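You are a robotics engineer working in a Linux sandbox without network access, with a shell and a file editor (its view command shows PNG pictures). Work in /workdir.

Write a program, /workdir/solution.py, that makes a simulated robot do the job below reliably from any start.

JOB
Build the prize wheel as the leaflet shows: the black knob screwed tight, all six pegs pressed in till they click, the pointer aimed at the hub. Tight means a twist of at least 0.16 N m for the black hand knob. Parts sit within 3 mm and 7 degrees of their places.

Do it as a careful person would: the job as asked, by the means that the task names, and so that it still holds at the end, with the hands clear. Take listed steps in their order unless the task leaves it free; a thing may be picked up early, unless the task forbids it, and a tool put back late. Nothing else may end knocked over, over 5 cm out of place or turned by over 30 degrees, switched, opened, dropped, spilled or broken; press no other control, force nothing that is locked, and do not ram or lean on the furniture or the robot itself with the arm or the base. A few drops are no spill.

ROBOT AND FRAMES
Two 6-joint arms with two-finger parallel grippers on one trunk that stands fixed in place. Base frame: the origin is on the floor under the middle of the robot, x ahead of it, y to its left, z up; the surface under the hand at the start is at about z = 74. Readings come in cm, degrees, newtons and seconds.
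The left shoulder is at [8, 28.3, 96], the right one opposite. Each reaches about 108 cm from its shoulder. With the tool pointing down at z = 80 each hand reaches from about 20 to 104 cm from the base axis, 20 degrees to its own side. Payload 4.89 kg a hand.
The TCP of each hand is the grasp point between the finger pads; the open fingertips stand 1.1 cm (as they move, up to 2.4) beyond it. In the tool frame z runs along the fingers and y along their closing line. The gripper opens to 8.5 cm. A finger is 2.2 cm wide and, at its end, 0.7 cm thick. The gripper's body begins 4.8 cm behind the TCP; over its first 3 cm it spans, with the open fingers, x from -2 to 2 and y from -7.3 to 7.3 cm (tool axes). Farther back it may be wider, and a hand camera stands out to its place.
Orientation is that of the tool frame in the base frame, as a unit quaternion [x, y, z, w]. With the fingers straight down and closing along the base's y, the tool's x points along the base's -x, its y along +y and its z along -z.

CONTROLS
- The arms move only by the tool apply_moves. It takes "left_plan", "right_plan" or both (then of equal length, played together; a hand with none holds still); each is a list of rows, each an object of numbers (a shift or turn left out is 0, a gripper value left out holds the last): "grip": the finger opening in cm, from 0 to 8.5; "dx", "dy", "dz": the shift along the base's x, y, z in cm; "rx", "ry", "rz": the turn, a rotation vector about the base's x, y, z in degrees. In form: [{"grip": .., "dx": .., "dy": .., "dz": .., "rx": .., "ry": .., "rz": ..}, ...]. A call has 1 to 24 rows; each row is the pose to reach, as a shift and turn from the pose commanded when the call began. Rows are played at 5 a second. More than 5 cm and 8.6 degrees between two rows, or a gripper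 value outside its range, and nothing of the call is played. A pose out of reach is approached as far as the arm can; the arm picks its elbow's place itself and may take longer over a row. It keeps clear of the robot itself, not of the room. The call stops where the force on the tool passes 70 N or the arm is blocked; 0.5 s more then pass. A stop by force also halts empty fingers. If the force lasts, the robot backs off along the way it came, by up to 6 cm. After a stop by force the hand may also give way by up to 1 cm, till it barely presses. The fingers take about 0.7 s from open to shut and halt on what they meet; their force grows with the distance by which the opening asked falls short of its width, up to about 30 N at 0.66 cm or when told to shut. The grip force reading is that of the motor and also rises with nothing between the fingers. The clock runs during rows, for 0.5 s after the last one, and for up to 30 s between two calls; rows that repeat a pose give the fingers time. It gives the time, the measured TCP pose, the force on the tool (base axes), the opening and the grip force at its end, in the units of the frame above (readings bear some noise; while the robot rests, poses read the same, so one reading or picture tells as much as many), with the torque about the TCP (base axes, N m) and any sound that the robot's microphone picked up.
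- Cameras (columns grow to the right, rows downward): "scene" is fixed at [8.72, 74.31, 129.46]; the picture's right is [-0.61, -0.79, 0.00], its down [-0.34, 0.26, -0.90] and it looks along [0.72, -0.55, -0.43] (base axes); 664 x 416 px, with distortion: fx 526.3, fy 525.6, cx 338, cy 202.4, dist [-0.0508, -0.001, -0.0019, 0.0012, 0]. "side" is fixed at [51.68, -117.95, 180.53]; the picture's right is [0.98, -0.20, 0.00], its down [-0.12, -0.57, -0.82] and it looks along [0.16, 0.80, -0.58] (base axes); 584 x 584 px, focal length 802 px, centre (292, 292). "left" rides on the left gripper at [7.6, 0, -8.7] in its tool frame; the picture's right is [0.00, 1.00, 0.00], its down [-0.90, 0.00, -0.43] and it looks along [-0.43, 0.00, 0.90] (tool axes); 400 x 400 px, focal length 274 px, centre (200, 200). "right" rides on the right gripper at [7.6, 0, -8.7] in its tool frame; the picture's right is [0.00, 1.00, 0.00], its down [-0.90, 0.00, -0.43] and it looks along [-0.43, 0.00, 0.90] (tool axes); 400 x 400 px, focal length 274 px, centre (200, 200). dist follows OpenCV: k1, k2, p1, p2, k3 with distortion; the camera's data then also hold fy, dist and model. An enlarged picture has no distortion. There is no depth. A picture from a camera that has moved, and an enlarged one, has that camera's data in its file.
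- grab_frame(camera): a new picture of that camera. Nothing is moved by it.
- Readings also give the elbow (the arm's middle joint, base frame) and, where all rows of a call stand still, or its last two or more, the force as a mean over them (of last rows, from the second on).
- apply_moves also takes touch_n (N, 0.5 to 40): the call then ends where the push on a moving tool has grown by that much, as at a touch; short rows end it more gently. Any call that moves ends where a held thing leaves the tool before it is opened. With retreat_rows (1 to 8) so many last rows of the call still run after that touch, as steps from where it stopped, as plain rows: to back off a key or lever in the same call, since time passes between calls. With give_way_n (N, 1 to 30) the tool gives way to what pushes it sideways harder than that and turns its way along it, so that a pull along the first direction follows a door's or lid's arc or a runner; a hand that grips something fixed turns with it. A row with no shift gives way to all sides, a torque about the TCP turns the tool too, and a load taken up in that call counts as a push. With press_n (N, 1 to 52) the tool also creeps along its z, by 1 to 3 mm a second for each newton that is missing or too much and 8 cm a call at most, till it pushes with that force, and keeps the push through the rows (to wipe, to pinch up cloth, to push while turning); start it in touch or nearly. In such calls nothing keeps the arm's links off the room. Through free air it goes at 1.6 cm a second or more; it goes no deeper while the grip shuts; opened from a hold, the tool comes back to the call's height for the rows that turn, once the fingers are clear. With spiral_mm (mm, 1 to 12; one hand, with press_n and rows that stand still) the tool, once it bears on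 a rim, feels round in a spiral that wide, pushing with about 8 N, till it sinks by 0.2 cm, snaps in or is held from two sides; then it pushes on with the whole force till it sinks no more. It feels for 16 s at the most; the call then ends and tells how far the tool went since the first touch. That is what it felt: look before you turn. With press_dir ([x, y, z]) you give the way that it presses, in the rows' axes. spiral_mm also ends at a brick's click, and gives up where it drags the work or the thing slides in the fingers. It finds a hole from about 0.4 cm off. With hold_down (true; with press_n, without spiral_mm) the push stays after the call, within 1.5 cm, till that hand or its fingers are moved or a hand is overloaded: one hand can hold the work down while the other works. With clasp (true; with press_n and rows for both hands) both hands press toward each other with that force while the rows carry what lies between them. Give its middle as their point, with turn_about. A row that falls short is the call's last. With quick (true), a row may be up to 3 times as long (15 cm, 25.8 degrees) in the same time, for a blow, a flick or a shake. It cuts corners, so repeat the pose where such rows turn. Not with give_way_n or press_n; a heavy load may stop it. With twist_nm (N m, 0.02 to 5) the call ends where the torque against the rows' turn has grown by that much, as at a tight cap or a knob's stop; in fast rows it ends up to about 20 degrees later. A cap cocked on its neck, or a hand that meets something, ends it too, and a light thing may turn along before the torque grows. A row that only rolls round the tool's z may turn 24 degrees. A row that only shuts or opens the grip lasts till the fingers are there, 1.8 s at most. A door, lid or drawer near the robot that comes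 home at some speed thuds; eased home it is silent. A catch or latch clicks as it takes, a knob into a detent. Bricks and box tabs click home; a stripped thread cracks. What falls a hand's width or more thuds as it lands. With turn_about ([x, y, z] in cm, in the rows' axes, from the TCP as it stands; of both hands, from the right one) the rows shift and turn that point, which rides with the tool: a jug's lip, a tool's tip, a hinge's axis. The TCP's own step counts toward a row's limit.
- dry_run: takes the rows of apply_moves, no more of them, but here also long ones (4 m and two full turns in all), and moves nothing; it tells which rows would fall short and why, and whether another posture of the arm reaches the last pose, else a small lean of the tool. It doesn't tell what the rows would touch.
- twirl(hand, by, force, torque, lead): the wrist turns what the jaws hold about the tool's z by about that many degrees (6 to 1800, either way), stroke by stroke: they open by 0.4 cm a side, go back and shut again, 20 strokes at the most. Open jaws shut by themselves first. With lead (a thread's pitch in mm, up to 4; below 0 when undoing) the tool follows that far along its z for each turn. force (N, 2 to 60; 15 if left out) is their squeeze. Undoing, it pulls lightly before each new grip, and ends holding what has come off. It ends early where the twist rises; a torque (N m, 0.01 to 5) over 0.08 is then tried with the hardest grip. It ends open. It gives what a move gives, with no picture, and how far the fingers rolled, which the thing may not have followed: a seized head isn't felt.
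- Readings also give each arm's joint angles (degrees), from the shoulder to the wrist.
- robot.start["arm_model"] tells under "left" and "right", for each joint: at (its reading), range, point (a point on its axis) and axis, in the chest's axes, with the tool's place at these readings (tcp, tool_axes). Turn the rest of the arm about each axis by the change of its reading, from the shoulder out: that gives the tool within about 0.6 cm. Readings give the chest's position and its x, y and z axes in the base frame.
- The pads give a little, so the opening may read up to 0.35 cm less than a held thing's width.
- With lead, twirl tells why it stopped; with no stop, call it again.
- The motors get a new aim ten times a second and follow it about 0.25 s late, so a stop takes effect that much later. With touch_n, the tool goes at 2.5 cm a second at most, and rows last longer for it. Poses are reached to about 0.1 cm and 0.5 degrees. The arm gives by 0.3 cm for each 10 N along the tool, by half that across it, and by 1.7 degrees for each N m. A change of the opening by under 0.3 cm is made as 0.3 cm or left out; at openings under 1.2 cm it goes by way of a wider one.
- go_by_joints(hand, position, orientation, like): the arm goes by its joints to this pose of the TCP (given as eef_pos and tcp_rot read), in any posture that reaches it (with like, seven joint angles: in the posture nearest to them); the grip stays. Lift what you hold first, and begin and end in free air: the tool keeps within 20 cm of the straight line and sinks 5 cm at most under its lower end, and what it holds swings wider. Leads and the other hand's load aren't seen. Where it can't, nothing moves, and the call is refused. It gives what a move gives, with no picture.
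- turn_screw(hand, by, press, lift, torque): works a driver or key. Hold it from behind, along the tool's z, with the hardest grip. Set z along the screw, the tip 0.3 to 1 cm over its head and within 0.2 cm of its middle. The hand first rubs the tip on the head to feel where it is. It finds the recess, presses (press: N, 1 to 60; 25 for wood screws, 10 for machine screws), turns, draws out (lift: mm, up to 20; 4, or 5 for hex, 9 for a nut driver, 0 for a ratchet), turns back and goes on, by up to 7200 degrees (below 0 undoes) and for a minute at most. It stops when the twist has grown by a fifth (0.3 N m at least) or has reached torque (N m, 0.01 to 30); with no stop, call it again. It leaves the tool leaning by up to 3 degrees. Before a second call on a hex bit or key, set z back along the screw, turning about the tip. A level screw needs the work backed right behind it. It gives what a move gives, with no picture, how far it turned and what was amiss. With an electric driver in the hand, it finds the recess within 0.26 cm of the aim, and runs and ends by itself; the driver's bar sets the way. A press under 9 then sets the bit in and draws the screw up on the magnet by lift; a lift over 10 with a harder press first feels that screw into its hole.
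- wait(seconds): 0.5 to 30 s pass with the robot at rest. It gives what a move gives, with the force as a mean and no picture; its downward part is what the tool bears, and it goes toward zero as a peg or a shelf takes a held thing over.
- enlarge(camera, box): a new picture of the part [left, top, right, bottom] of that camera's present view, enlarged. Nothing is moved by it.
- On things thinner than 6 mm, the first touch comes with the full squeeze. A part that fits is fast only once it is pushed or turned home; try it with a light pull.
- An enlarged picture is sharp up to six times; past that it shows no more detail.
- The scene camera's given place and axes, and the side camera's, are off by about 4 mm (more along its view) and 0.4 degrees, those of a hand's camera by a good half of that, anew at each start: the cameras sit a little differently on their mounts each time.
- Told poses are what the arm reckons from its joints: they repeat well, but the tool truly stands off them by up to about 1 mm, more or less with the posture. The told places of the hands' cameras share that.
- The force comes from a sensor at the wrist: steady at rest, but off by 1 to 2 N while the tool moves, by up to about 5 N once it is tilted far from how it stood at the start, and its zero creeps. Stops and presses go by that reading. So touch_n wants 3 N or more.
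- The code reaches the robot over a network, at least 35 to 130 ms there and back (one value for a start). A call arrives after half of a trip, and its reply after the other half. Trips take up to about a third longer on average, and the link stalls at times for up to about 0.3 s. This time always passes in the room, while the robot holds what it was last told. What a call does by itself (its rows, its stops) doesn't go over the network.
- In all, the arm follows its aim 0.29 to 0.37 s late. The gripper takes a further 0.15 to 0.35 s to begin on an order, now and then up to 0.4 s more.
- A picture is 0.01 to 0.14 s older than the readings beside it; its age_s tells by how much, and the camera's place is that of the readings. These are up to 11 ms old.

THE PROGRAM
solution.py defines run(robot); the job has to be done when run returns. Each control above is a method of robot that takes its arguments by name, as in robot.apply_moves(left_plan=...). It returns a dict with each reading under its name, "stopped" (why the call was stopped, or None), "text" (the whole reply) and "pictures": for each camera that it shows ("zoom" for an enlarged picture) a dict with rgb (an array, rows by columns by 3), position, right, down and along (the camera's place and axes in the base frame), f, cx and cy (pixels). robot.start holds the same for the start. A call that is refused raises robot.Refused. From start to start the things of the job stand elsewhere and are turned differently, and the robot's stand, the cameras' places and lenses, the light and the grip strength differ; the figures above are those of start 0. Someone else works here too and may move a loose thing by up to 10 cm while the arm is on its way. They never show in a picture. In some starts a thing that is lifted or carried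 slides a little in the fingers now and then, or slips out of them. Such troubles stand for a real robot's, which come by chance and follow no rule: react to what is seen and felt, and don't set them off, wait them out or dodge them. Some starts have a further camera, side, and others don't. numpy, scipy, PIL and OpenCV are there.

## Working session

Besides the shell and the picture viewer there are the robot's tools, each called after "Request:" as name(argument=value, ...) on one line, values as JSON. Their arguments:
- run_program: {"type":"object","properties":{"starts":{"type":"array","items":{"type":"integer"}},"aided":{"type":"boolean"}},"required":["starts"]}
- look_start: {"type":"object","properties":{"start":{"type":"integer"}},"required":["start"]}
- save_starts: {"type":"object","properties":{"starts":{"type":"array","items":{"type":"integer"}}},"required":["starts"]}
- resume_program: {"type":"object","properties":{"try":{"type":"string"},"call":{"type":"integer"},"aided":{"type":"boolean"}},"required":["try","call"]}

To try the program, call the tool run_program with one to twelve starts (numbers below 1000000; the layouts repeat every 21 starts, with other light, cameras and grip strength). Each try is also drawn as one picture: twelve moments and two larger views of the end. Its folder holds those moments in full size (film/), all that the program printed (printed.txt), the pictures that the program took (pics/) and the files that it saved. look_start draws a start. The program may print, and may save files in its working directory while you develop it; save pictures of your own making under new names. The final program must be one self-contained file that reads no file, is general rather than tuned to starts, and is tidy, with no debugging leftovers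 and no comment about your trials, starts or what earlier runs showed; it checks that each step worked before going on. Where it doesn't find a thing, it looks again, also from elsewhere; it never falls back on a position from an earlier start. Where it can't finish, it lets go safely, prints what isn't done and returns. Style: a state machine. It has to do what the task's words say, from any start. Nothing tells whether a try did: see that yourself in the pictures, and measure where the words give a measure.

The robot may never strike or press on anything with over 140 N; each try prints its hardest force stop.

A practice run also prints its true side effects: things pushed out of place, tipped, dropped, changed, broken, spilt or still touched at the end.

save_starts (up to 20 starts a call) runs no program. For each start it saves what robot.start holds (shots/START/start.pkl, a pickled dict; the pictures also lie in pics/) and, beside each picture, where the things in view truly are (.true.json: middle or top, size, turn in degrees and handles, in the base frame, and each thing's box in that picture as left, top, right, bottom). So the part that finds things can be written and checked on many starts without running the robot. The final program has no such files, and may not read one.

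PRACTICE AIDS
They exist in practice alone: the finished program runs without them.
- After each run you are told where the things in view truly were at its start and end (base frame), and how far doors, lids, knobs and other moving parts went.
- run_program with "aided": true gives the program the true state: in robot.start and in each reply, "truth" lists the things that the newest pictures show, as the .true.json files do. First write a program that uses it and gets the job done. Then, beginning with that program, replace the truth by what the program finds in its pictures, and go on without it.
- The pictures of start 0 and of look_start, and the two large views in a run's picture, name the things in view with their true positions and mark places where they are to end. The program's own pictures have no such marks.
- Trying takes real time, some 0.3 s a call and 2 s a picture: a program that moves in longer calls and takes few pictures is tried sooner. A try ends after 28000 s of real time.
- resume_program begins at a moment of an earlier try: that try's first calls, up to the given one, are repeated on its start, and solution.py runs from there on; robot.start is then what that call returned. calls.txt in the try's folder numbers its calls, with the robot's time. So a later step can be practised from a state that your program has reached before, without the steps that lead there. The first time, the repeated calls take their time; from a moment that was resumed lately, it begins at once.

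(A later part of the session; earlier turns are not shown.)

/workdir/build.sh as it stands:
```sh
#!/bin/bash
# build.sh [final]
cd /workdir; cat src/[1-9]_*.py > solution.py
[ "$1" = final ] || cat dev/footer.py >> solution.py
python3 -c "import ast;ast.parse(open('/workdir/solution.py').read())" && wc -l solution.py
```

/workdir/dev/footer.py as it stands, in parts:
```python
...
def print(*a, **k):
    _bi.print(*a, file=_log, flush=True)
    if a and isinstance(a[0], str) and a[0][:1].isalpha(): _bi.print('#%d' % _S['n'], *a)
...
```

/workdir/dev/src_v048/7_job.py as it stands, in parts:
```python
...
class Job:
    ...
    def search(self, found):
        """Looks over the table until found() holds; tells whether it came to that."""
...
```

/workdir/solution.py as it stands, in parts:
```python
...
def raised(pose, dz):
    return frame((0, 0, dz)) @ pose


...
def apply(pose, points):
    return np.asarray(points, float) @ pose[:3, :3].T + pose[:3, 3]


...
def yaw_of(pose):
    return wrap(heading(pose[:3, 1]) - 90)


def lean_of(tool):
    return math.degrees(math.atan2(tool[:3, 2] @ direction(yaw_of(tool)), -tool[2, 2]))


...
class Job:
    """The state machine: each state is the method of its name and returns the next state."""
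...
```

View /workdir/dev/b.png

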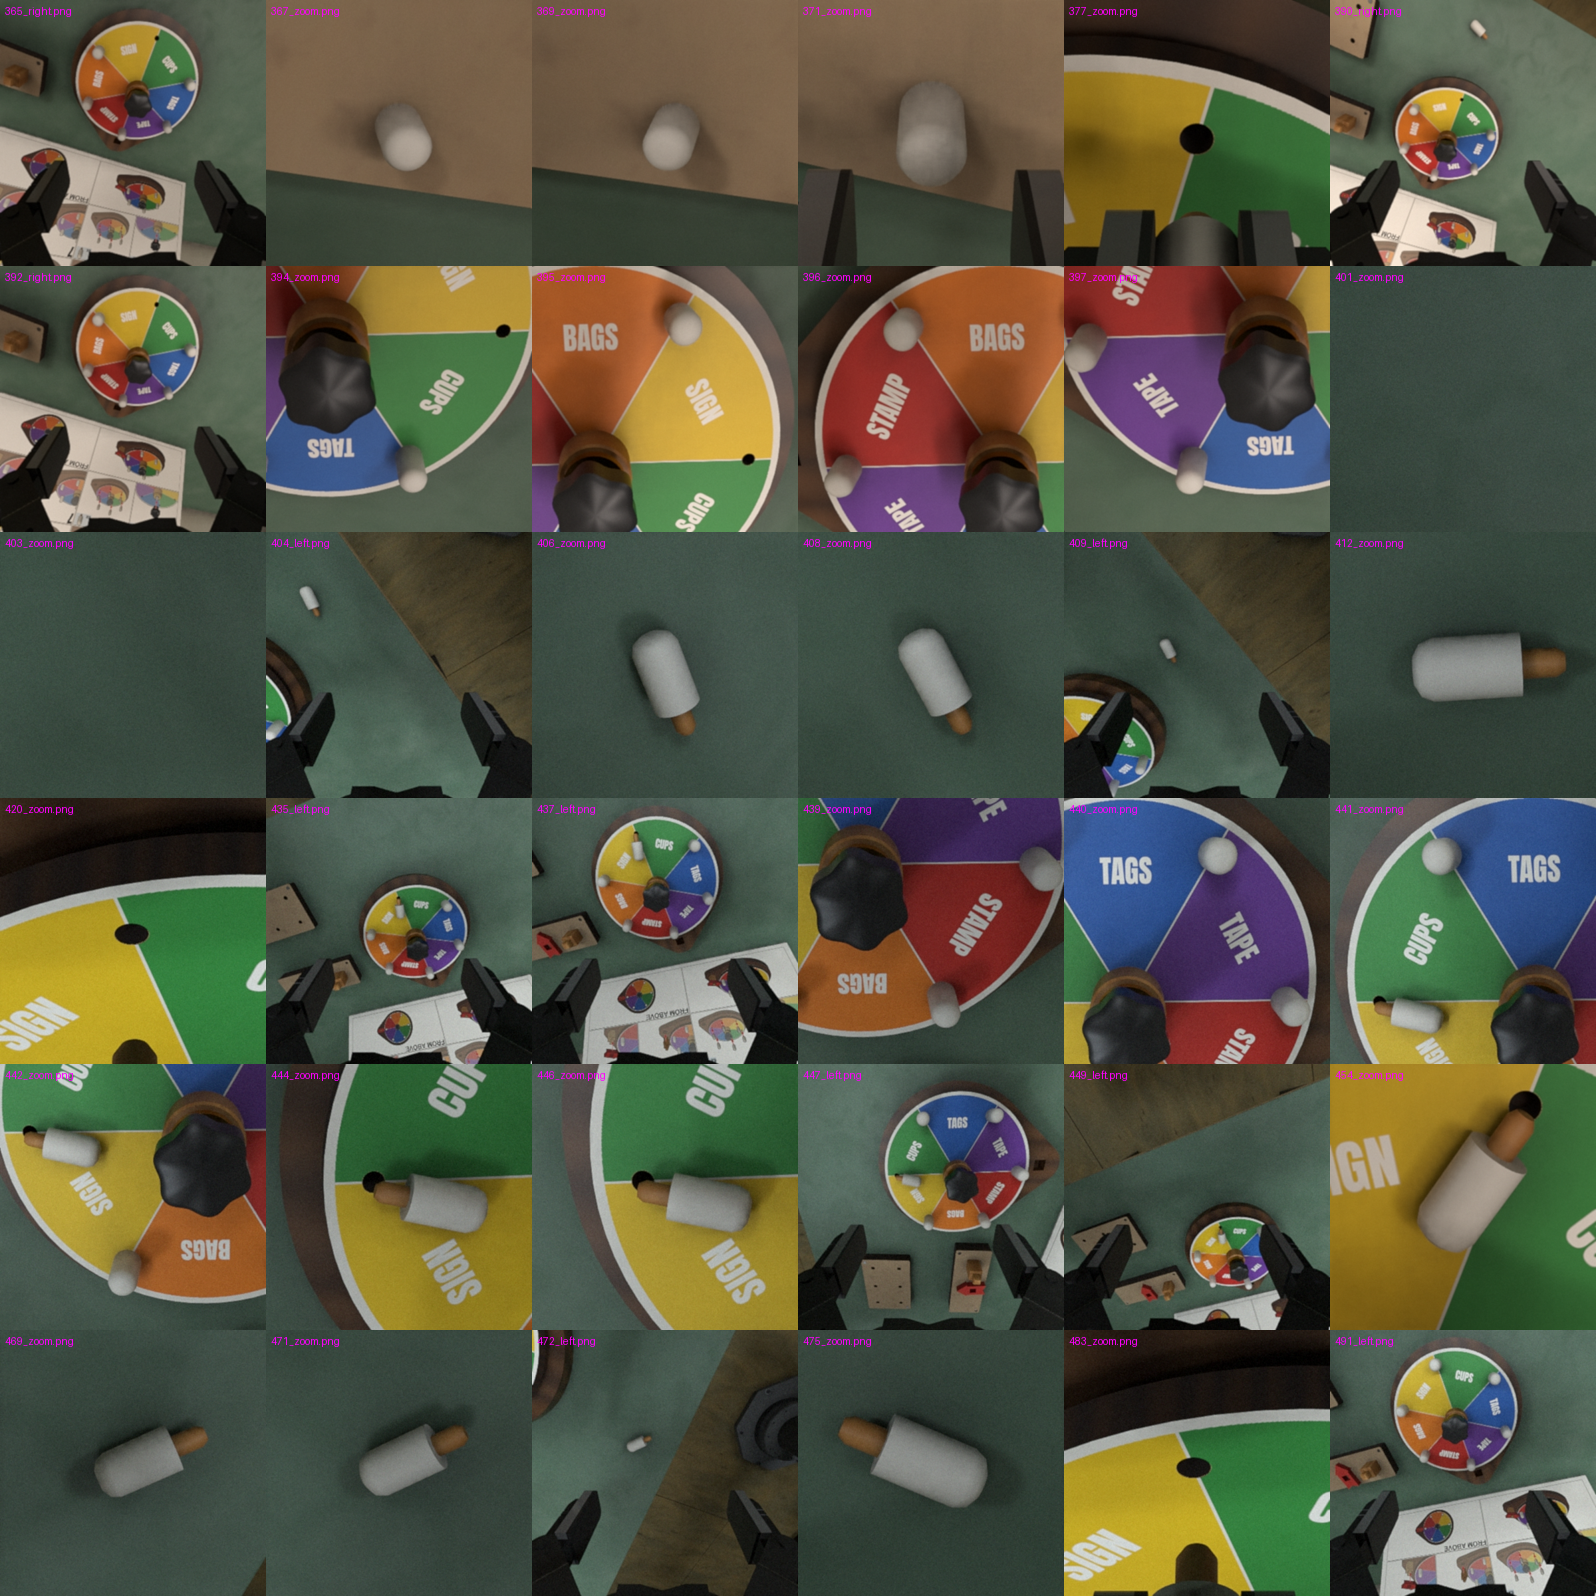

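```bash
cd /workdir; cp dev/final_048.py solution.py; cat >> solution.py <<'E'


def run(robot):
    job = Job(robot)
    for arm in job.arms:
        if arm.opening < 1.5:
            tr = robot.grab_frame(camera=arm.name)['truth']
            tr = tr['things'] if isinstance(tr, dict) else tr
            p = raised(arm.pose, 74)
            t = min([t for t in tr if 'peg' in t['name'] and 'centre' in t], key=lambda t: norm(np.array(t['centre']) - p[:3, 3]))
            print(arm.name, p[:3, 3], round(yaw_of(p), 1), round(lean_of(p), 1), arm.force, arm.opening, t, 'in tool', np.round(apply(inv(p), t['centre']), 2))
E
```

```text
(no output)
```

Request:
resume_program(try="049_start140", call=328, aided=true)

```text
start 140: the program ran to its end; ended at 739 s after 1 calls; force stops 0; side effects: wheel peg is still touched; picture: runs/050_start140/film.png
truly, at the start (base frame, cm): walnut wheel base middle [85.9, 5.5, 77.6], turned 6.0 degrees; white bearing disc middle [84.3, 22.5, 74.4], turned -14.0 degrees; rainbow wheel middle [87.4, 40.6, 75.4], turned 83.0 degrees; thick brass washer middle [89.1, -22.6, 76.3], turned -36.0 degrees; square pointer post middle [88.5, -11.3, 77.3], turned -90.0 degrees; red pointer middle [88.8, -16.8, 76.6], turned 5.0 degrees; white wheel peg middle [71.2, -13.4, 76.2], turned -90.0 degrees; white wheel peg middle [75.8, -13.4, 76.2], turned -90.0 degrees; white wheel peg middle [71.2, -18.0, 76.2], turned -90.0 degrees; white wheel peg middle [75.8, -18.0, 76.2], turned -90.0 degrees; white wheel peg middle [71.2, -22.6, 76.2], turned -90.0 degrees; white wheel peg middle [75.8, -22.6, 76.2], turned -90.0 degrees; black hand knob middle [65.1, 11.1, 75.3], turned 40.0 degrees
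truly, at the end (base frame, cm): walnut wheel base middle [85.9, 5.4, 77.6], turned 4.0 degrees; white bearing disc middle [84.0, 5.3, 76.4], turned -25.0 degrees; rainbow wheel middle [84.0, 5.3, 78.2], turned 4.0 degrees; thick brass washer middle [84.0, 5.3, 79.8], turned -18.0 degrees; square pointer post middle [88.5, -11.3, 77.3], turned -90.0 degrees; red pointer middle [88.8, -16.8, 76.6], turned 5.0 degrees; white wheel peg middle [88.1, -0.9, 78.4], turned -87.0 degrees; white wheel peg middle [91.4, 5.7, 78.4], turned -74.0 degrees; white wheel peg middle [87.3, 11.9, 78.4], turned -66.0 degrees; white wheel peg middle [75.8, -18.0, 78.0], turned -90.0 degrees; white wheel peg middle [79.9, 11.4, 78.4], turned -57.0 degrees; white wheel peg middle [80.7, -1.4, 78.4], turned -73.0 degrees; black hand knob middle [84.0, 5.3, 81.5], turned 74.0 degrees; gold ball finial middle [68.5, 57.0, 75.1], turned -90.0 degrees; gold ball finial middle [68.5, 62.5, 75.1], turned -90.0 degrees; candy chalkboard middle [68.5, 71.3, 78.4], turned -90.0 degrees
right [ 75.93 -17.93  79.78] 15.2 -0.2 [ 0.3 -0.3 -1. ] 1.25 {'name': 'white wheel peg', 'centre': [75.8, -18.0, 78.0], 'size': [1.3, 1.3, 3.1], 'yaw': -90.0, 'tilt': 1, 'foot_top_z': [76.4, 79.5]} in tool [ 0.14 -0.03  1.78]
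```

Request:
resume_program(try="049_start140", call=330, aided=true)

```text
start 140: the program ran to its end; ended at 743 s after 1 calls; force stops 0; side effects: wheel peg is still touched; picture: runs/051_start140/film.png
truly, at the start (base frame, cm): walnut wheel base middle [85.9, 5.5, 77.6], turned 6.0 degrees; white bearing disc middle [84.3, 22.5, 74.4], turned -14.0 degrees; rainbow wheel middle [87.4, 40.6, 75.4], turned 83.0 degrees; thick brass washer middle [89.1, -22.6, 76.3], turned -36.0 degrees; square pointer post middle [88.5, -11.3, 77.3], turned -90.0 degrees; red pointer middle [88.8, -16.8, 76.6], turned 5.0 degrees; white wheel peg middle [71.2, -13.4, 76.2], turned -90.0 degrees; white wheel peg middle [75.8, -13.4, 76.2], turned -90.0 degrees; white wheel peg middle [71.2, -18.0, 76.2], turned -90.0 degrees; white wheel peg middle [75.8, -18.0, 76.2], turned -90.0 degrees; white wheel peg middle [71.2, -22.6, 76.2], turned -90.0 degrees; white wheel peg middle [75.8, -22.6, 76.2], turned -90.0 degrees; black hand knob middle [65.1, 11.1, 75.3], turned 40.0 degrees
truly, at the end (base frame, cm): walnut wheel base middle [85.9, 5.4, 77.6], turned 4.0 degrees; rainbow wheel middle [84.0, 5.3, 78.2], turned 4.0 degrees; thick brass washer middle [84.0, 5.3, 79.8], turned -18.0 degrees; square pointer post middle [88.5, -11.3, 77.3], turned -90.0 degrees; red pointer middle [88.8, -16.8, 76.6], turned 5.0 degrees; white wheel peg middle [88.1, -0.9, 78.4], turned -87.0 degrees; white wheel peg middle [91.4, 5.7, 78.4], turned -74.0 degrees; white wheel peg middle [87.3, 11.9, 78.4], turned -66.0 degrees; white wheel peg middle [76.4, 4.7, 82.8], turned -86.0 degrees; white wheel peg middle [79.9, 11.4, 78.4], turned -57.0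 degrees; white wheel peg middle [80.7, -1.4, 78.4], turned -73.0 degrees; black hand knob middle [84.0, 5.3, 81.5], turned 74.0 degrees; leaflet middle [111.4, 4.7, 87.3], turned -91.0 degrees; gold ball finial middle [68.5, 57.0, 75.1], turned -90.0 degrees; gold ball finial middle [68.5, 62.5, 75.1], turned -90.0 degrees; candy chalkboard middle [68.5, 71.3, 78.4], turned -90.0 degrees
right [76.57  4.77 84.56] 19.1 -0.6 [ 0.1 -0.4  0.1] 1.25 {'name': 'white wheel peg', 'centre': [76.4, 4.7, 82.8], 'size': [1.3, 1.3, 3.1], 'yaw': -86.0, 'tilt': 1, 'foot_top_z': [81.2, 84.3]} in tool [ 0.17 -0.01  1.76]
```

Request:
resume_program(try="049_start140", call=332, aided=true)

```text
start 140: the program ran to its end; ended at 747 s after 1 calls; force stops 0; side effects: wheel peg is still touched; picture: runs/052_start140/film.png
truly, at the start (base frame, cm): walnut wheel base middle [85.9, 5.5, 77.6], turned 6.0 degrees; white bearing disc middle [84.3, 22.5, 74.4], turned -14.0 degrees; rainbow wheel middle [87.4, 40.6, 75.4], turned 83.0 degrees; thick brass washer middle [89.1, -22.6, 76.3], turned -36.0 degrees; square pointer post middle [88.5, -11.3, 77.3], turned -90.0 degrees; red pointer middle [88.8, -16.8, 76.6], turned 5.0 degrees; white wheel peg middle [71.2, -13.4, 76.2], turned -90.0 degrees; white wheel peg middle [75.8, -13.4, 76.2], turned -90.0 degrees; white wheel peg middle [71.2, -18.0, 76.2], turned -90.0 degrees; white wheel peg middle [75.8, -18.0, 76.2], turned -90.0 degrees; white wheel peg middle [71.2, -22.6, 76.2], turned -90.0 degrees; white wheel peg middle [75.8, -22.6, 76.2], turned -90.0 degrees; black hand knob middle [65.1, 11.1, 75.3], turned 40.0 degrees
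truly, at the end (base frame, cm): walnut wheel base middle [85.9, 5.4, 77.6], turned 4.0 degrees; rainbow wheel middle [84.0, 5.3, 78.3], turned 4.0 degrees; thick brass washer middle [83.9, 5.3, 79.9], turned -18.0 degrees; square pointer post middle [88.5, -11.3, 77.3], turned -90.0 degrees; red pointer middle [88.8, -16.8, 76.6], turned 5.0 degrees; white wheel peg middle [88.1, -0.8, 78.6], turned -87.0 degrees; white wheel peg middle [91.4, 5.8, 78.7], turned -74.0 degrees; white wheel peg middle [87.2, 11.9, 78.6], turned -66.0 degrees; white wheel peg middle [76.4, 4.7, 79.2], turned -86.0 degrees; white wheel peg middle [79.8, 11.4, 78.4], turned -57.0 degrees; white wheel peg middle [80.7, -1.4, 78.4], turned -72.0 degrees; black hand knob middle [84.0, 5.3, 81.5], turned 74.0 degrees; leaflet middle [111.4, 4.7, 87.3], turned -91.0 degrees; gold ball finial middle [68.5, 57.0, 75.1], turned -90.0 degrees; gold ball finial middle [68.5, 62.5, 75.1], turned -90.0 degrees; candy chalkboard middle [68.5, 71.3, 78.4], turned -90.0 degrees
right [76.57  4.78 81.  ] 19.2 -0.6 [ 0.  -0.5  1.5] 1.25 {'name': 'white wheel peg', 'centre': [76.4, 4.7, 79.2], 'size': [1.3, 1.3, 3.1], 'yaw': -86.0, 'tilt': 1, 'foot_top_z': [77.6, 80.8]} in tool [ 0.17 -0.02  1.8 ]
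```

Request:
resume_program(try="049_start140", call=335, aided=true)

```text
start 140: the program ran to its end; ended at 757 s after 1 calls; force stops 0; side effects: wheel peg is still touched; picture: runs/053_start140/film.png
truly, at the start (base frame, cm): walnut wheel base middle [85.9, 5.5, 77.6], turned 6.0 degrees; white bearing disc middle [84.3, 22.5, 74.4], turned -14.0 degrees; rainbow wheel middle [87.4, 40.6, 75.4], turned 83.0 degrees; thick brass washer middle [89.1, -22.6, 76.3], turned -36.0 degrees; square pointer post middle [88.5, -11.3, 77.3], turned -90.0 degrees; red pointer middle [88.8, -16.8, 76.6], turned 5.0 degrees; white wheel peg middle [71.2, -13.4, 76.2], turned -90.0 degrees; white wheel peg middle [75.8, -13.4, 76.2], turned -90.0 degrees; white wheel peg middle [71.2, -18.0, 76.2], turned -90.0 degrees; white wheel peg middle [75.8, -18.0, 76.2], turned -90.0 degrees; white wheel peg middle [71.2, -22.6, 76.2], turned -90.0 degrees; white wheel peg middle [75.8, -22.6, 76.2], turned -90.0 degrees; black hand knob middle [65.1, 11.1, 75.3], turned 40.0 degrees
truly, at the end (base frame, cm): walnut wheel base middle [85.9, 5.4, 77.6], turned 4.0 degrees; rainbow wheel middle [84.0, 5.3, 78.3], turned 4.0 degrees; thick brass washer middle [83.9, 5.3, 79.9], turned -18.0 degrees; square pointer post middle [88.5, -11.3, 77.3], turned -90.0 degrees; red pointer middle [88.8, -16.8, 76.6], turned 5.0 degrees; white wheel peg middle [88.1, -0.8, 78.6], turned -87.0 degrees; white wheel peg middle [91.3, 5.8, 78.8], turned -73.0 degrees; white wheel peg middle [87.2, 11.9, 78.6], turned -66.0 degrees; white wheel peg middle [76.8, 4.8, 78.9], turned -86.0 degrees; white wheel peg middle [79.8, 11.4, 78.4], turned -56.0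 degrees; white wheel peg middle [80.8, -1.4, 78.4], turned -72.0 degrees; black hand knob middle [84.0, 5.3, 81.5], turned 74.0 degrees; leaflet middle [111.4, 4.7, 87.3], turned -91.0 degrees; gold ball finial middle [68.5, 57.0, 75.1], turned -90.0 degrees; gold ball finial middle [68.5, 62.5, 75.1], turned -90.0 degrees; candy chalkboard middle [68.5, 71.3, 78.4], turned -90.0 degrees
right [76.88  4.86 80.23] 19.1 0.0 [ 3.4  0.2 17.3] 1.25 {'name': 'white wheel peg', 'centre': [76.8, 4.8, 78.9], 'size': [1.3, 1.3, 3.1], 'yaw': -86.0, 'tilt': 8, 'foot_top_z': [77.2, 80.5]} in tool [ 0.1  -0.04  1.33]
```

Request:
resume_program(try="049_start140", call=371, aided=true)

```text
start 140: the program ran to its end; ended at 819 s after 1 calls; force stops 0; side effects: wheel peg is still touched; picture: runs/054_start140/film.png
truly, at the start (base frame, cm): walnut wheel base middle [85.9, 5.5, 77.6], turned 6.0 degrees; white bearing disc middle [84.3, 22.5, 74.4], turned -14.0 degrees; rainbow wheel middle [87.4, 40.6, 75.4], turned 83.0 degrees; thick brass washer middle [89.1, -22.6, 76.3], turned -36.0 degrees; square pointer post middle [88.5, -11.3, 77.3], turned -90.0 degrees; red pointer middle [88.8, -16.8, 76.6], turned 5.0 degrees; white wheel peg middle [71.2, -13.4, 76.2], turned -90.0 degrees; white wheel peg middle [75.8, -13.4, 76.2], turned -90.0 degrees; white wheel peg middle [71.2, -18.0, 76.2], turned -90.0 degrees; white wheel peg middle [75.8, -18.0, 76.2], turned -90.0 degrees; white wheel peg middle [71.2, -22.6, 76.2], turned -90.0 degrees; white wheel peg middle [75.8, -22.6, 76.2], turned -90.0 degrees; black hand knob middle [65.1, 11.1, 75.3], turned 40.0 degrees
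truly, at the end (base frame, cm): walnut wheel base middle [85.9, 5.4, 77.6], turned 4.0 degrees; rainbow wheel middle [84.0, 5.3, 78.2], turned 5.0 degrees; thick brass washer middle [84.0, 5.3, 79.8], turned -18.0 degrees; square pointer post middle [88.5, -11.3, 77.3], turned -90.0 degrees; red pointer middle [88.8, -16.8, 76.6], turned 5.0 degrees; white wheel peg middle [88.2, -0.8, 78.4], turned -86.0 degrees; white wheel peg middle [91.4, 5.9, 78.4], turned -73.0 degrees; white wheel peg middle [87.2, 12.0, 78.4], turned -66.0 degrees; white wheel peg middle [73.1, 5.5, 84.1], turned 146.0 degrees; white wheel peg middle [79.8, 11.4, 78.4], turned -56.0 degrees; white wheel peg middle [80.8, -1.4, 78.4], turned -72.0 degrees; black hand knob middle [84.0, 5.3, 81.5], turned 74.0 degrees; leaflet middle [111.4, 4.7, 87.3], turned -91.0 degrees
left [71.77  5.69 86.38] -10.9 29.7 [-0.3 -0.3 -0.2] 1.28 {'name': 'white wheel peg', 'centre': [73.1, 5.5, 84.1], 'size': [1.3, 1.3, 3.1], 'yaw': 146.0, 'tilt': 0, 'foot_top_z': [82.5, 85.6]} in tool [-0.04  0.06  2.65]
```

Request:
resume_program(try="049_start140", call=373, aided=true)

```text
start 140: the program ran to its end; ended at 823 s after 1 calls; force stops 0; side effects: wheel peg is still touched; picture: runs/055_start140/film.png
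truly, at the start (base frame, cm): walnut wheel base middle [85.9, 5.5, 77.6], turned 6.0 degrees; white bearing disc middle [84.3, 22.5, 74.4], turned -14.0 degrees; rainbow wheel middle [87.4, 40.6, 75.4], turned 83.0 degrees; thick brass washer middle [89.1, -22.6, 76.3], turned -36.0 degrees; square pointer post middle [88.5, -11.3, 77.3], turned -90.0 degrees; red pointer middle [88.8, -16.8, 76.6], turned 5.0 degrees; white wheel peg middle [71.2, -13.4, 76.2], turned -90.0 degrees; white wheel peg middle [75.8, -13.4, 76.2], turned -90.0 degrees; white wheel peg middle [71.2, -18.0, 76.2], turned -90.0 degrees; white wheel peg middle [75.8, -18.0, 76.2], turned -90.0 degrees; white wheel peg middle [71.2, -22.6, 76.2], turned -90.0 degrees; white wheel peg middle [75.8, -22.6, 76.2], turned -90.0 degrees; black hand knob middle [65.1, 11.1, 75.3], turned 40.0 degrees
truly, at the end (base frame, cm): walnut wheel base middle [85.9, 5.4, 77.6], turned 4.0 degrees; rainbow wheel middle [84.0, 5.3, 78.3], turned 4.0 degrees; thick brass washer middle [84.0, 5.3, 79.9], turned -18.0 degrees; square pointer post middle [88.5, -11.3, 77.3], turned -90.0 degrees; red pointer middle [88.8, -16.8, 76.6], turned 5.0 degrees; white wheel peg middle [88.2, -0.8, 78.6], turned -86.0 degrees; white wheel peg middle [91.3, 5.9, 78.7], turned -73.0 degrees; white wheel peg middle [87.2, 12.0, 78.6], turned -66.0 degrees; white wheel peg middle [76.4, 4.8, 79.2], turned 147.0 degrees; white wheel peg middle [79.8, 11.4, 78.4], turned -56.0 degrees; white wheel peg middle [80.8, -1.4, 78.4], turned -72.0 degrees; black hand knob middle [84.0, 5.3, 81.5], turned 74.0 degrees; leaflet middle [111.4, 4.7, 87.3], turned -91.0 degrees
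left [75.08  5.01 81.47] -10.9 29.8 [-0.2 -0.3  0.3] 1.28 {'name': 'white wheel peg', 'centre': [76.4, 4.8, 79.2], 'size': [1.3, 1.3, 3.1], 'yaw': 147.0, 'tilt': 1, 'foot_top_z': [77.6, 80.8]} in tool [-0.03  0.04  2.63]
```

Request:
resume_program(try="049_start140", call=375, aided=true)

```text
start 140: the program ran to its end; ended at 843 s after 1 calls; force stops 0; side effects: wheel peg is still touched; picture: runs/056_start140/film.png
truly, at the start (base frame, cm): walnut wheel base middle [85.9, 5.5, 77.6], turned 6.0 degrees; white bearing disc middle [84.3, 22.5, 74.4], turned -14.0 degrees; rainbow wheel middle [87.4, 40.6, 75.4], turned 83.0 degrees; thick brass washer middle [89.1, -22.6, 76.3], turned -36.0 degrees; square pointer post middle [88.5, -11.3, 77.3], turned -90.0 degrees; red pointer middle [88.8, -16.8, 76.6], turned 5.0 degrees; white wheel peg middle [71.2, -13.4, 76.2], turned -90.0 degrees; white wheel peg middle [75.8, -13.4, 76.2], turned -90.0 degrees; white wheel peg middle [71.2, -18.0, 76.2], turned -90.0 degrees; white wheel peg middle [75.8, -18.0, 76.2], turned -90.0 degrees; white wheel peg middle [71.2, -22.6, 76.2], turned -90.0 degrees; white wheel peg middle [75.8, -22.6, 76.2], turned -90.0 degrees; black hand knob middle [65.1, 11.1, 75.3], turned 40.0 degrees
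truly, at the end (base frame, cm): walnut wheel base middle [85.9, 5.4, 77.6], turned 4.0 degrees; rainbow wheel middle [84.0, 5.3, 78.3], turned 5.0 degrees; thick brass washer middle [83.9, 5.3, 79.9], turned -18.0 degrees; square pointer post middle [88.5, -11.3, 77.3], turned -90.0 degrees; red pointer middle [88.8, -16.8, 76.6], turned 5.0 degrees; white wheel peg middle [88.2, -0.8, 78.6], turned -86.0 degrees; white wheel peg middle [91.3, 5.9, 78.8], turned -73.0 degrees; white wheel peg middle [87.1, 12.0, 78.6], turned -66.0 degrees; white wheel peg middle [76.9, 4.6, 78.9], turned 155.0 degrees; white wheel peg middle [79.8, 11.4, 78.4], turned -56.0 degrees; white wheel peg middle [80.8, -1.4, 78.4], turned -72.0 degrees; black hand knob middle [84.0, 5.3, 81.5], turned 74.0 degrees; leaflet middle [111.4, 4.7, 87.3], turned -91.0 degrees
left [75.54  4.85 80.74] -10.6 30.6 [ 0.  -1.1  7.8] 1.25 {'name': 'white wheel peg', 'centre': [76.9, 4.6, 78.9], 'size': [1.3, 1.3, 3.1], 'yaw': 155.0, 'tilt': 10, 'foot_top_z': [77.3, 80.6]} in tool [-0.25  0.01  2.29]
```

```bash
cd /workdir; cp dev/final_048.py solution.py; ls runs/*/log.txt | wc -l; ls runs/*/log.txt | tail -40 | tr '\n' ' '; f=$(ls runs/*/log.txt | grep 03[5-9] | tail -1); grep -A9 "== insert peg" $f | cut -c1-230 | head -60; sed -n 80,200p dev/footer.py
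```

```text
130
runs/036_start68/log.txt runs/037_start60/log.txt runs/037_start69/log.txt runs/037_start70/log.txt runs/037_start71/log.txt runs/037_start72/log.txt runs/037_start73/log.txt runs/037_start74/log.txt runs/037_start75/log.txt runs/038_start76/log.txt runs/038_start77/log.txt runs/038_start78/log.txt runs/038_start79/log.txt runs/038_start80/log.txt runs/038_start81/log.txt runs/038_start82/log.txt runs/038_start84/log.txt runs/038_start85/log.txt runs/038_start86/log.txt runs/038_start87/log.txt runs/038_start88/log.txt runs/039_start89/log.txt runs/039_start90/log.txt runs/039_start91/log.txt runs/039_start92/log.txt runs/039_start93/log.txt runs/039_start94/log.txt runs/039_start95/log.txt runs/039_start96/log.txt runs/040_start89/log.txt runs/040_start91/log.txt runs/040_start92/log.txt runs/040_start94/log.txt runs/040_start95/log.txt runs/042_start101/log.txt runs/042_start107/log.txt runs/042_start108/log.txt runs/042_start20/log.txt runs/042_start97/log.txt runs/042_start98/log.txt == insert peg  cpu 48
   #319 t671 l  [92.74 17.69 8.46 y-10.0 l-0.1] F[-0.2 -0.5  0.4] T[0.07, -0.03, 0.03] o1.29  
   #320 t673 l {'touch_n': 5} [92.80 17.73 7.07 y-10.0 l-0.1] F[-0.6 -0.2  1.4] T[0.03, -0.06, 0.03] o1.29 STOP stopped in row 9 (left hand): touch 
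      gap 0.50
== click peg  cpu 48
   #321 t677 l {'press_n': 12} [92.84 17.78 6.30 y-10.1 l0.3] F[-4.   1.7 12.9] T[0.14, 0.02, 0.01] o1.29  ['heard: snap']
   #322 t679 l  [92.83 17.78 6.35 y-10.1 l0.3] F[-0.5 -0.7  0. ] T[0.09, -0.06, 0.04] o1.87  
   #323 t680 l  [92.84 17.77 8.21 y-10.1 l-0.1] F[-0.5 -0.4 -0.5] T[0.03, -0.07, 0.02] o1.87  
== check peg  cpu 48
   #324 t683 l  [86.20 18.28 21.92 y-7.2 l-0.2] F[-0.3 -0.8 -0.1] T[0.09, -0.06, 0.03] o8.50  
--
== insert peg  cpu 60
   #362 t742 l  [92.02 25.07 8.48 y-9.8 l-0.3] F[-0.1 -0.5  0.2] T[0.04, -0.01, 0.03] o1.29  
   #363 t744 l {'touch_n': 5} [92.06 25.11 7.03 y-9.8 l-0.3] F[ 0.  -0.6  1.6] T[0.1, -0.09, 0.04] o1.29 STOP stopped in row 9 (left hand): touch 
      gap 0.47
== click peg  cpu 60
   #364 t748 l {'press_n': 12} [92.12 25.07 6.27 y-10.0 l-0.2] F[-1.1 -1.3 11.2] T[0.06, 0.04, 0.01] o1.29  ['heard: snap']
   #365 t749 l  [92.11 25.08 6.22 y-10.0 l-0.2] F[-0.3 -1.1  0.1] T[0.14, -0.04, 0.03] o1.87  
   #366 t751 l  [92.04 25.11 8.08 y-10.0 l-0.2] F[-0.2 -0.6 -0.4] T[0.05, -0.01, 0.01] o1.87  
== check peg  cpu 60
   #367 t753 l  [86.24 18.39 21.99 y-7.3 l-0.1] F[-0.2 -0.7 -0.7] T[0.1, -0.01, 0.03] o8.50  
--
== insert peg  cpu 82
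   #429 t870 l  [86.59 13.41 8.42 y4.7 l-0.1] F[ 0.  -0.8 -0.1] T[0.1, 0.02, 0.04] o1.29  
   #430 t872 l {'touch_n': 5} [86.64 13.47 7.02 y4.7 l-0.1] F[ 0.6 -0.5  1.5] T[0.09, 0.08, 0.04] o1.29 STOP stopped in row 9 (left hand): touch 
      gap 0.47
== click peg  cpu 82
   #431 t876 l {'press_n': 12} [86.70 13.50 6.27 y4.7 l0.5] F[-0.2  0.7 10.7] T[0.14, 0.04, 0.01] o1.29  ['heard: snap']
   #432 t877 l  [86.69 13.49 6.22 y4.7 l0.5] F[-0.3 -0.7  0.1] T[0.07, 0.01, 0.04] o1.87  
   #433 t879 l  [86.63 13.45 8.17 y4.7 l-0.1] F[-0.4 -0.7 -0.7] T[0.08, -0.05, 0.03] o1.87  
== check peg  cpu 82
   #434 t881 l  [86.18 18.32 21.91 y-7.3 l-0.1] F[-0.7 -0.6 -0.3] T[0.07, -0.09, 0.01] o8.50  
--
== insert peg  cpu 86
   #449 t906 l  [85.35 28.16 8.42 y4.9 l-0.3] F[-0.1 -0.7 -0.5] T[0.08, -0.01, 0.05] o1.29  
   #450 t908 l {'touch_n': 5} [85.41 28.16 7.28 y4.9 l-0.3] F[ 0.1 -0.2  1.4] T[0.01, 0.03, 0.04] o1.29 STOP stopped in row 8 (left hand): touch 
      gap 0.70
   #451 t911 l {'press_n': 6} [85.44 28.16 7.25 y5.0 l-0.1] F[0.2 1.2 6.9] T[0.01, 0.04, 0.04] o1.29  
      gap 0.67
   #452 t919 l {'press_n': 10, 'spiral_mm': 4} [85.78 28.34 6.79 y4.9 l-0.1] F[ 0.  -0.8  1.4] T[0.05, 0.04, 0.02] o1.29 STOP stopped in row 5 (left hand): it sank and bears again, or is held from two sides; the commanded pose is 
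      gap 0.21
== click peg  cpu 86
   #453 t922 l {'press_n': 12} [85.89 28.34 6.23 y4.8 l0.1] F[ 0.2 -1.4 11.7] T[0.03, -0.04, 0.05] o1.29  ['heard: snap']
--
== insert peg  cpu 88
   #475 t964 r  [78.51 16.30 8.65 y31.6 l29.8] F[1.2 0.2 2. ] T[-0.06, 0.26, 0.03] o1.29  
   #476 t966 r {'touch_n': 5} [78.51 16.25 7.26 y31.6 l29.8] F[2.  1.5 3.8] T[-0.17, 0.27, -0.01] o1.29 STOP stopped in row 9 (right hand): touch 
      gap 0.52
== click peg  cpu 88
   #477 t970 r {'press_n': 12} [78.53 16.29 6.89 y31.7 l30.8] F[ 2.5  1.6 11.5] T[0.0, 0.16, 0.01] o1.25  
      gap 0.18
   #478 t973 r {'press_n': 15} [78.52 16.28 6.33 y31.8 l31.0] F[ 0.4 -0.1 14.6] T[0.05, 0.09, 0.02] o1.29  ['heard: snap']
   #479 t974 r  [78.51 16.27 6.30 y31.8 l31.0] F[ 1.  -0.7  2.2] T[0.05, 0.19, 0.06] o1.83  
   #480 t976 r  [78.50 16.26 8.10 y31.8 l30.0] F[ 1.1 -0.9  2.2] T[0.06, 0.26, 0.09] o1.87  
--
== insert peg  cpu 96
   #525 t1054 l  [79.41 26.32 8.04 y91.4 l-60.5] F[ 1.  -1.1  0. ] T[-0.1, 0.08, -0.04] o1.29  
   #526 t1056 l {'touch_n': 5} [79.44 26.34 7.03 y91.4 l-60.5] F[ 0.7 -1.1  1.1] T[-0.09, 0.06, -0.02] o1.29 STOP stopped in row 7 (left hand): touch 
      gap 0.87
   #527 t1059 l {'press_n': 6} [79.46 26.38 6.99 y91.4 l-60.7] F[ 0.2 -0.9  5.3] T[-0.21, 0.07, -0.06] o1.29  
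            d = arm.pose[:3, :3].T @ (np.array(t['centre']) - mid)
            print('      HOLD v%d %s true offset' % (_S['n'], kind.name), d, 'yaw', t.get('yaw'), 'tilt', t.get('tilt'), 'SLID' if norm(d) > .2 else '')
Job.aim = aim
_measure = measure
def measure(kind, views, guesses):
    _S['quiet'] = True
    p, q = _measure(kind, views, guesses); _S['quiet'] = False
    print('      measure v%d %s %d guesses -> %s q%.2f' % (views[0].n, kind.name, len(guesses), _p(p), q)); return p, q
class _Robot:
    def __init__(self, robot): self.r, self.start, self.Refused, self.last = robot, robot.start, robot.Refused, robot.start
    def __getattr__(self, name):
        def f(**k):
            self.last = getattr(self.r, name)(**k); return self.last
        return f
def run(robot):
    robot = _Robot(robot)
    try:
        Job(robot).run()
    except Exception:
        print(' ' + _tb.format_exc()); print('CRASH', _tb.format_exc().strip().split('\n')[-1])
```

```bash
cd /workdir; ./build.sh; python - <<'E'
import glob,re,collections
import numpy as np
rows=[]
for f in sorted(glob.glob('runs/*/log.txt')):
    run=int(f.split('/')[1][:3])
    if run<25: continue
    t=open(f).read()
    for m in re.finditer(r'== insert peg.*?\n(.*?)(?=== (?:check|recover))',t,re.S):
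        b=m.group(1)
        g=re.search(r'gap (-?[\d.]+)',b)
        if not g: continue
        ins=b.split('== click')[0]
        rows.append((f.split('/')[1],float(g.group(1)),ins.count("'press_n'"),ins.count('spiral'),b[len(ins):].split('== press')[0].count("'press_n'"),'snap' in b,'== press' in b))
print(len(rows))
h=collections.defaultdict(list)
for r in rows: h[round(r[1]*20)/20].append(r)
for k in sorted(h):
    v=h[k]; print('%.2f n%d'%(k,len(v)),'pre',collections.Counter(r[2] for r in v).most_common(),'spiral',sum(r[3]>0 for r in v),'wrings',sorted(collections.Counter(r[4] for r in v).items()),'nosnap',sum(not r[5] for r in v),'press',sum(r[6] for r in v))
print([r for r in rows if not r[5] or r[6]])
E
```

```text
1973 solution.py
442
0.30 n1 pre [(0, 1)] spiral 0 wrings [(2, 1)] nosnap 0 press 0
0.35 n5 pre [(0, 5)] spiral 0 wrings [(1, 3), (2, 2)] nosnap 0 press 0
0.40 n57 pre [(0, 56), (3, 1)] spiral 0 wrings [(0, 1), (1, 48), (2, 8)] nosnap 1 press 2
0.45 n191 pre [(0, 175), (2, 7), (1, 5), (3, 4)] spiral 0 wrings [(0, 16), (1, 139), (2, 36)] nosnap 5 press 16
0.50 n129 pre [(0, 121), (1, 7), (2, 1)] spiral 0 wrings [(0, 8), (1, 102), (2, 18), (4, 1)] nosnap 4 press 9
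0.55 n27 pre [(0, 25), (2, 2)] spiral 0 wrings [(0, 2), (1, 23), (2, 2)] nosnap 0 press 3
0.60 n9 pre [(1, 4), (0, 3), (2, 1), (4, 1)] spiral 1 wrings [(0, 2), (1, 3), (2, 2), (4, 2)] nosnap 2 press 4
0.65 n4 pre [(1, 4)] spiral 0 wrings [(1, 3), (4, 1)] nosnap 0 press 0
0.70 n11 pre [(2, 9), (3, 1), (1, 1)] spiral 9 wrings [(0, 1), (1, 9), (2, 1)] nosnap 0 press 1
0.75 n2 pre [(2, 1), (1, 1)] spiral 1 wrings [(1, 2)] nosnap 0 press 0
0.80 n3 pre [(2, 2), (1, 1)] spiral 2 wrings [(1, 2), (4, 1)] nosnap 1 press 1
0.85 n2 pre [(5, 1), (2, 1)] spiral 2 wrings [(0, 1), (1, 1)] nosnap 1 press 1
0.90 n1 pre [(3, 1)] spiral 1 wrings [(0, 1)] nosnap 1 press 1
[('027_start22', 0.45, 1, 0, 0, True, True), ('027_start22', 0.43, 1, 0, 0, True, True), ('027_start22', 0.41, 3, 0, 0, True, True), ('027_start23', 0.51, 1, 0, 0, True, True), ('027_start23', 0.5, 1, 0, 0, True, True), ('027_start23', 0.45, 2, 0, 0, True, True), ('028_start24', 0.39, 0, 0, 2, False, True), ('028_start24', 0.57, 0, 0, 2, True, True), ('029_start24', 0.45, 3, 0, 0, False, True), ('029_start24', 0.44, 3, 0, 0, False, True), ('029_start24', 0.44, 1, 0, 0, True, True), ('029_start24', 0.45, 3, 0, 0, False, True), ('029_start24', 0.45, 1, 0, 0, True, True), ('029_start24', 0.44, 3, 0, 0, False, True), ('029_start24', 0.61, 2, 0, 0, True, True), ('029_start24', 0.83, 5, 1, 0, False, True), ('029_start24', 0.48, 1, 0, 0, True, True), ('030_start24', 0.49, 1, 0, 0, False, True), ('030_start24', 0.46, 2, 0, 0, True, True), ('030_start24', 0.44, 2, 0, 0, True, True), ('030_start24', 0.44, 2, 0, 0, True, True), ('030_start24', 0.44, 2, 0, 0, True, True), ('030_start24', 0.46, 2, 0, 0, True, True), ('030_start24', 0.55, 2, 0, 0, True, True), ('030_start27', 0.49, 1, 0, 0, False, True), ('030_start27', 0.45, 1, 0, 0, False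, True), ('030_start27', 0.51, 2, 0, 0, True, True), ('030_start27', 0.44, 2, 0, 0, True, True), ('030_start27', 0.48, 1, 0, 0, False, True), ('030_start27', 0.51, 1, 0, 0, False, True), ('030_start27', 0.54, 2, 0, 0, True, True), ('030_start27', 0.91, 3, 1, 0, False, True), ('030_start27', 0.61, 4, 1, 0, True, True), ('030_start27', 0.69, 3, 0, 0, True, True), ('032_start31', 0.79, 2, 1, 4, False, True), ('036_start68', 0.61, 1, 0, 4, False, True), ('037_start72', 0.62, 1, 0, 4, False, True), ('039_start90', 0.51, 0, 0, 4, True, True)]
```

Request:
run_program(starts=[132,140], aided=true)

```text
start 132: the program ran to its end; ended at 851 s after 386 calls; force stops 0; side effects: none; picture: runs/057_start132/film.png
truly, at the start (base frame, cm): walnut wheel base middle [80.9, 7.5, 77.6], turned -70.0 degrees; white bearing disc middle [63.1, 7.8, 74.4], turned -5.0 degrees; rainbow wheel middle [75.9, 35.2, 75.4], turned -99.0 degrees; thick brass washer middle [83.7, -26.6, 76.3], turned 88.0 degrees; square pointer post middle [83.5, -16.3, 77.3], turned -90.0 degrees; red pointer middle [83.1, -21.5, 76.6], turned 0.0 degrees; white wheel peg middle [66.2, -18.4, 76.2], turned -90.0 degrees; white wheel peg middle [70.8, -18.4, 76.2], turned -90.0 degrees; white wheel peg middle [66.2, -23.0, 76.2], turned -90.0 degrees; white wheel peg middle [70.8, -23.0, 76.2], turned -90.0 degrees; white wheel peg middle [66.2, -27.6, 76.2], turned -90.0 degrees; white wheel peg middle [70.8, -27.6, 76.2], turned -90.0 degrees; black hand knob middle [64.6, -11.5, 75.3], turned 131.0 degrees
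truly, at the end (base frame, cm): walnut wheel base middle [80.8, 7.5, 77.6], turned -70.0 degrees; white bearing disc middle [80.2, 9.3, 76.4], turned 0.0 degrees; rainbow wheel middle [80.2, 9.3, 78.2], turned -73.0 degrees; thick brass washer middle [80.2, 9.3, 79.8], turned 170.0 degrees; square pointer post middle [84.0, -1.3, 77.2], turned -161.0 degrees; red pointer middle [83.9, -0.9, 79.1], turned -71.0 degrees; white wheel peg middle [85.2, 14.7, 78.4], turned -72.0 degrees; white wheel peg middle [87.4, 7.7, 78.4], turned -72.0 degrees; white wheel peg middle [78.0, 16.3, 78.4], turned -57.0 degrees; white wheel peg middle [75.2, 3.8, 78.4], turned -44.0 degrees; white wheel peg middle [73.0, 10.9, 78.4], turned -32.0 degrees; white wheel peg middle [82.4, 2.2, 78.4], turned -73.0 degrees; black hand knob middle [80.2, 9.3, 81.5], turned 177.0 degrees; gold ball finial middle [63.5, 52.0, 75.1], turned -90.0 degrees; gold ball finial middle [63.5, 57.5, 75.1], turned -90.0 degrees; candy chalkboard middle [63.5, 66.3, 78.4], turned -90.0 degrees
#384 the prize wheel is built: the knob bore 0.25 N m, 6 pegs were heard to click

start 140: the program ran to its end; ended at 861 s after 387 calls; force stops 0; side effects: none; picture: runs/057_start140/film.png
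truly, at the start (base frame, cm): walnut wheel base middle [85.9, 5.5, 77.6], turned 6.0 degrees; white bearing disc middle [84.3, 22.5, 74.4], turned -14.0 degrees; rainbow wheel middle [87.4, 40.6, 75.4], turned 83.0 degrees; thick brass washer middle [89.1, -22.6, 76.3], turned -36.0 degrees; square pointer post middle [88.5, -11.3, 77.3], turned -90.0 degrees; red pointer middle [88.8, -16.8, 76.6], turned 5.0 degrees; white wheel peg middle [71.2, -13.4, 76.2], turned -90.0 degrees; white wheel peg middle [75.8, -13.4, 76.2], turned -90.0 degrees; white wheel peg middle [71.2, -18.0, 76.2], turned -90.0 degrees; white wheel peg middle [75.8, -18.0, 76.2], turned -90.0 degrees; white wheel peg middle [71.2, -22.6, 76.2], turned -90.0 degrees; white wheel peg middle [75.8, -22.6, 76.2], turned -90.0 degrees; black hand knob middle [65.1, 11.1, 75.3], turned 40.0 degrees
truly, at the end (base frame, cm): walnut wheel base middle [85.8, 5.5, 77.6], turned 6.0 degrees; white bearing disc middle [84.0, 5.3, 76.4], turned -39.0 degrees; rainbow wheel middle [84.0, 5.3, 78.2], turned 5.0 degrees; thick brass washer middle [84.0, 5.3, 79.8], turned -17.0 degrees; square pointer post middle [95.1, 6.5, 77.2], turned -83.0 degrees; red pointer middle [94.7, 6.5, 79.1], turned 6.0 degrees; white wheel peg middle [91.3, 5.9, 78.4], turned -88.0 degrees; white wheel peg middle [88.2, -0.8, 78.4], turned -72.0 degrees; white wheel peg middle [87.1, 12.0, 78.4], turned -73.0 degrees; white wheel peg middle [79.7, 11.3, 78.4], turned -70.0 degrees; white wheel peg middle [80.8, -1.4, 78.4], turned -73.0 degrees; white wheel peg middle [76.6, 4.7, 78.4], turned -72.0 degrees; black hand knob middle [84.0, 5.3, 81.5], turned 76.0 degrees; gold ball finial middle [68.5, 57.0, 75.1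], turned -90.0 degrees; gold ball finial middle [68.5, 62.5, 75.1], turned -90.0 degrees; candy chalkboard middle [68.5, 71.3, 78.4], turned -90.0 degrees
#385 the prize wheel is built: the knob bore 0.25 N m, 6 pegs were heard to click
```

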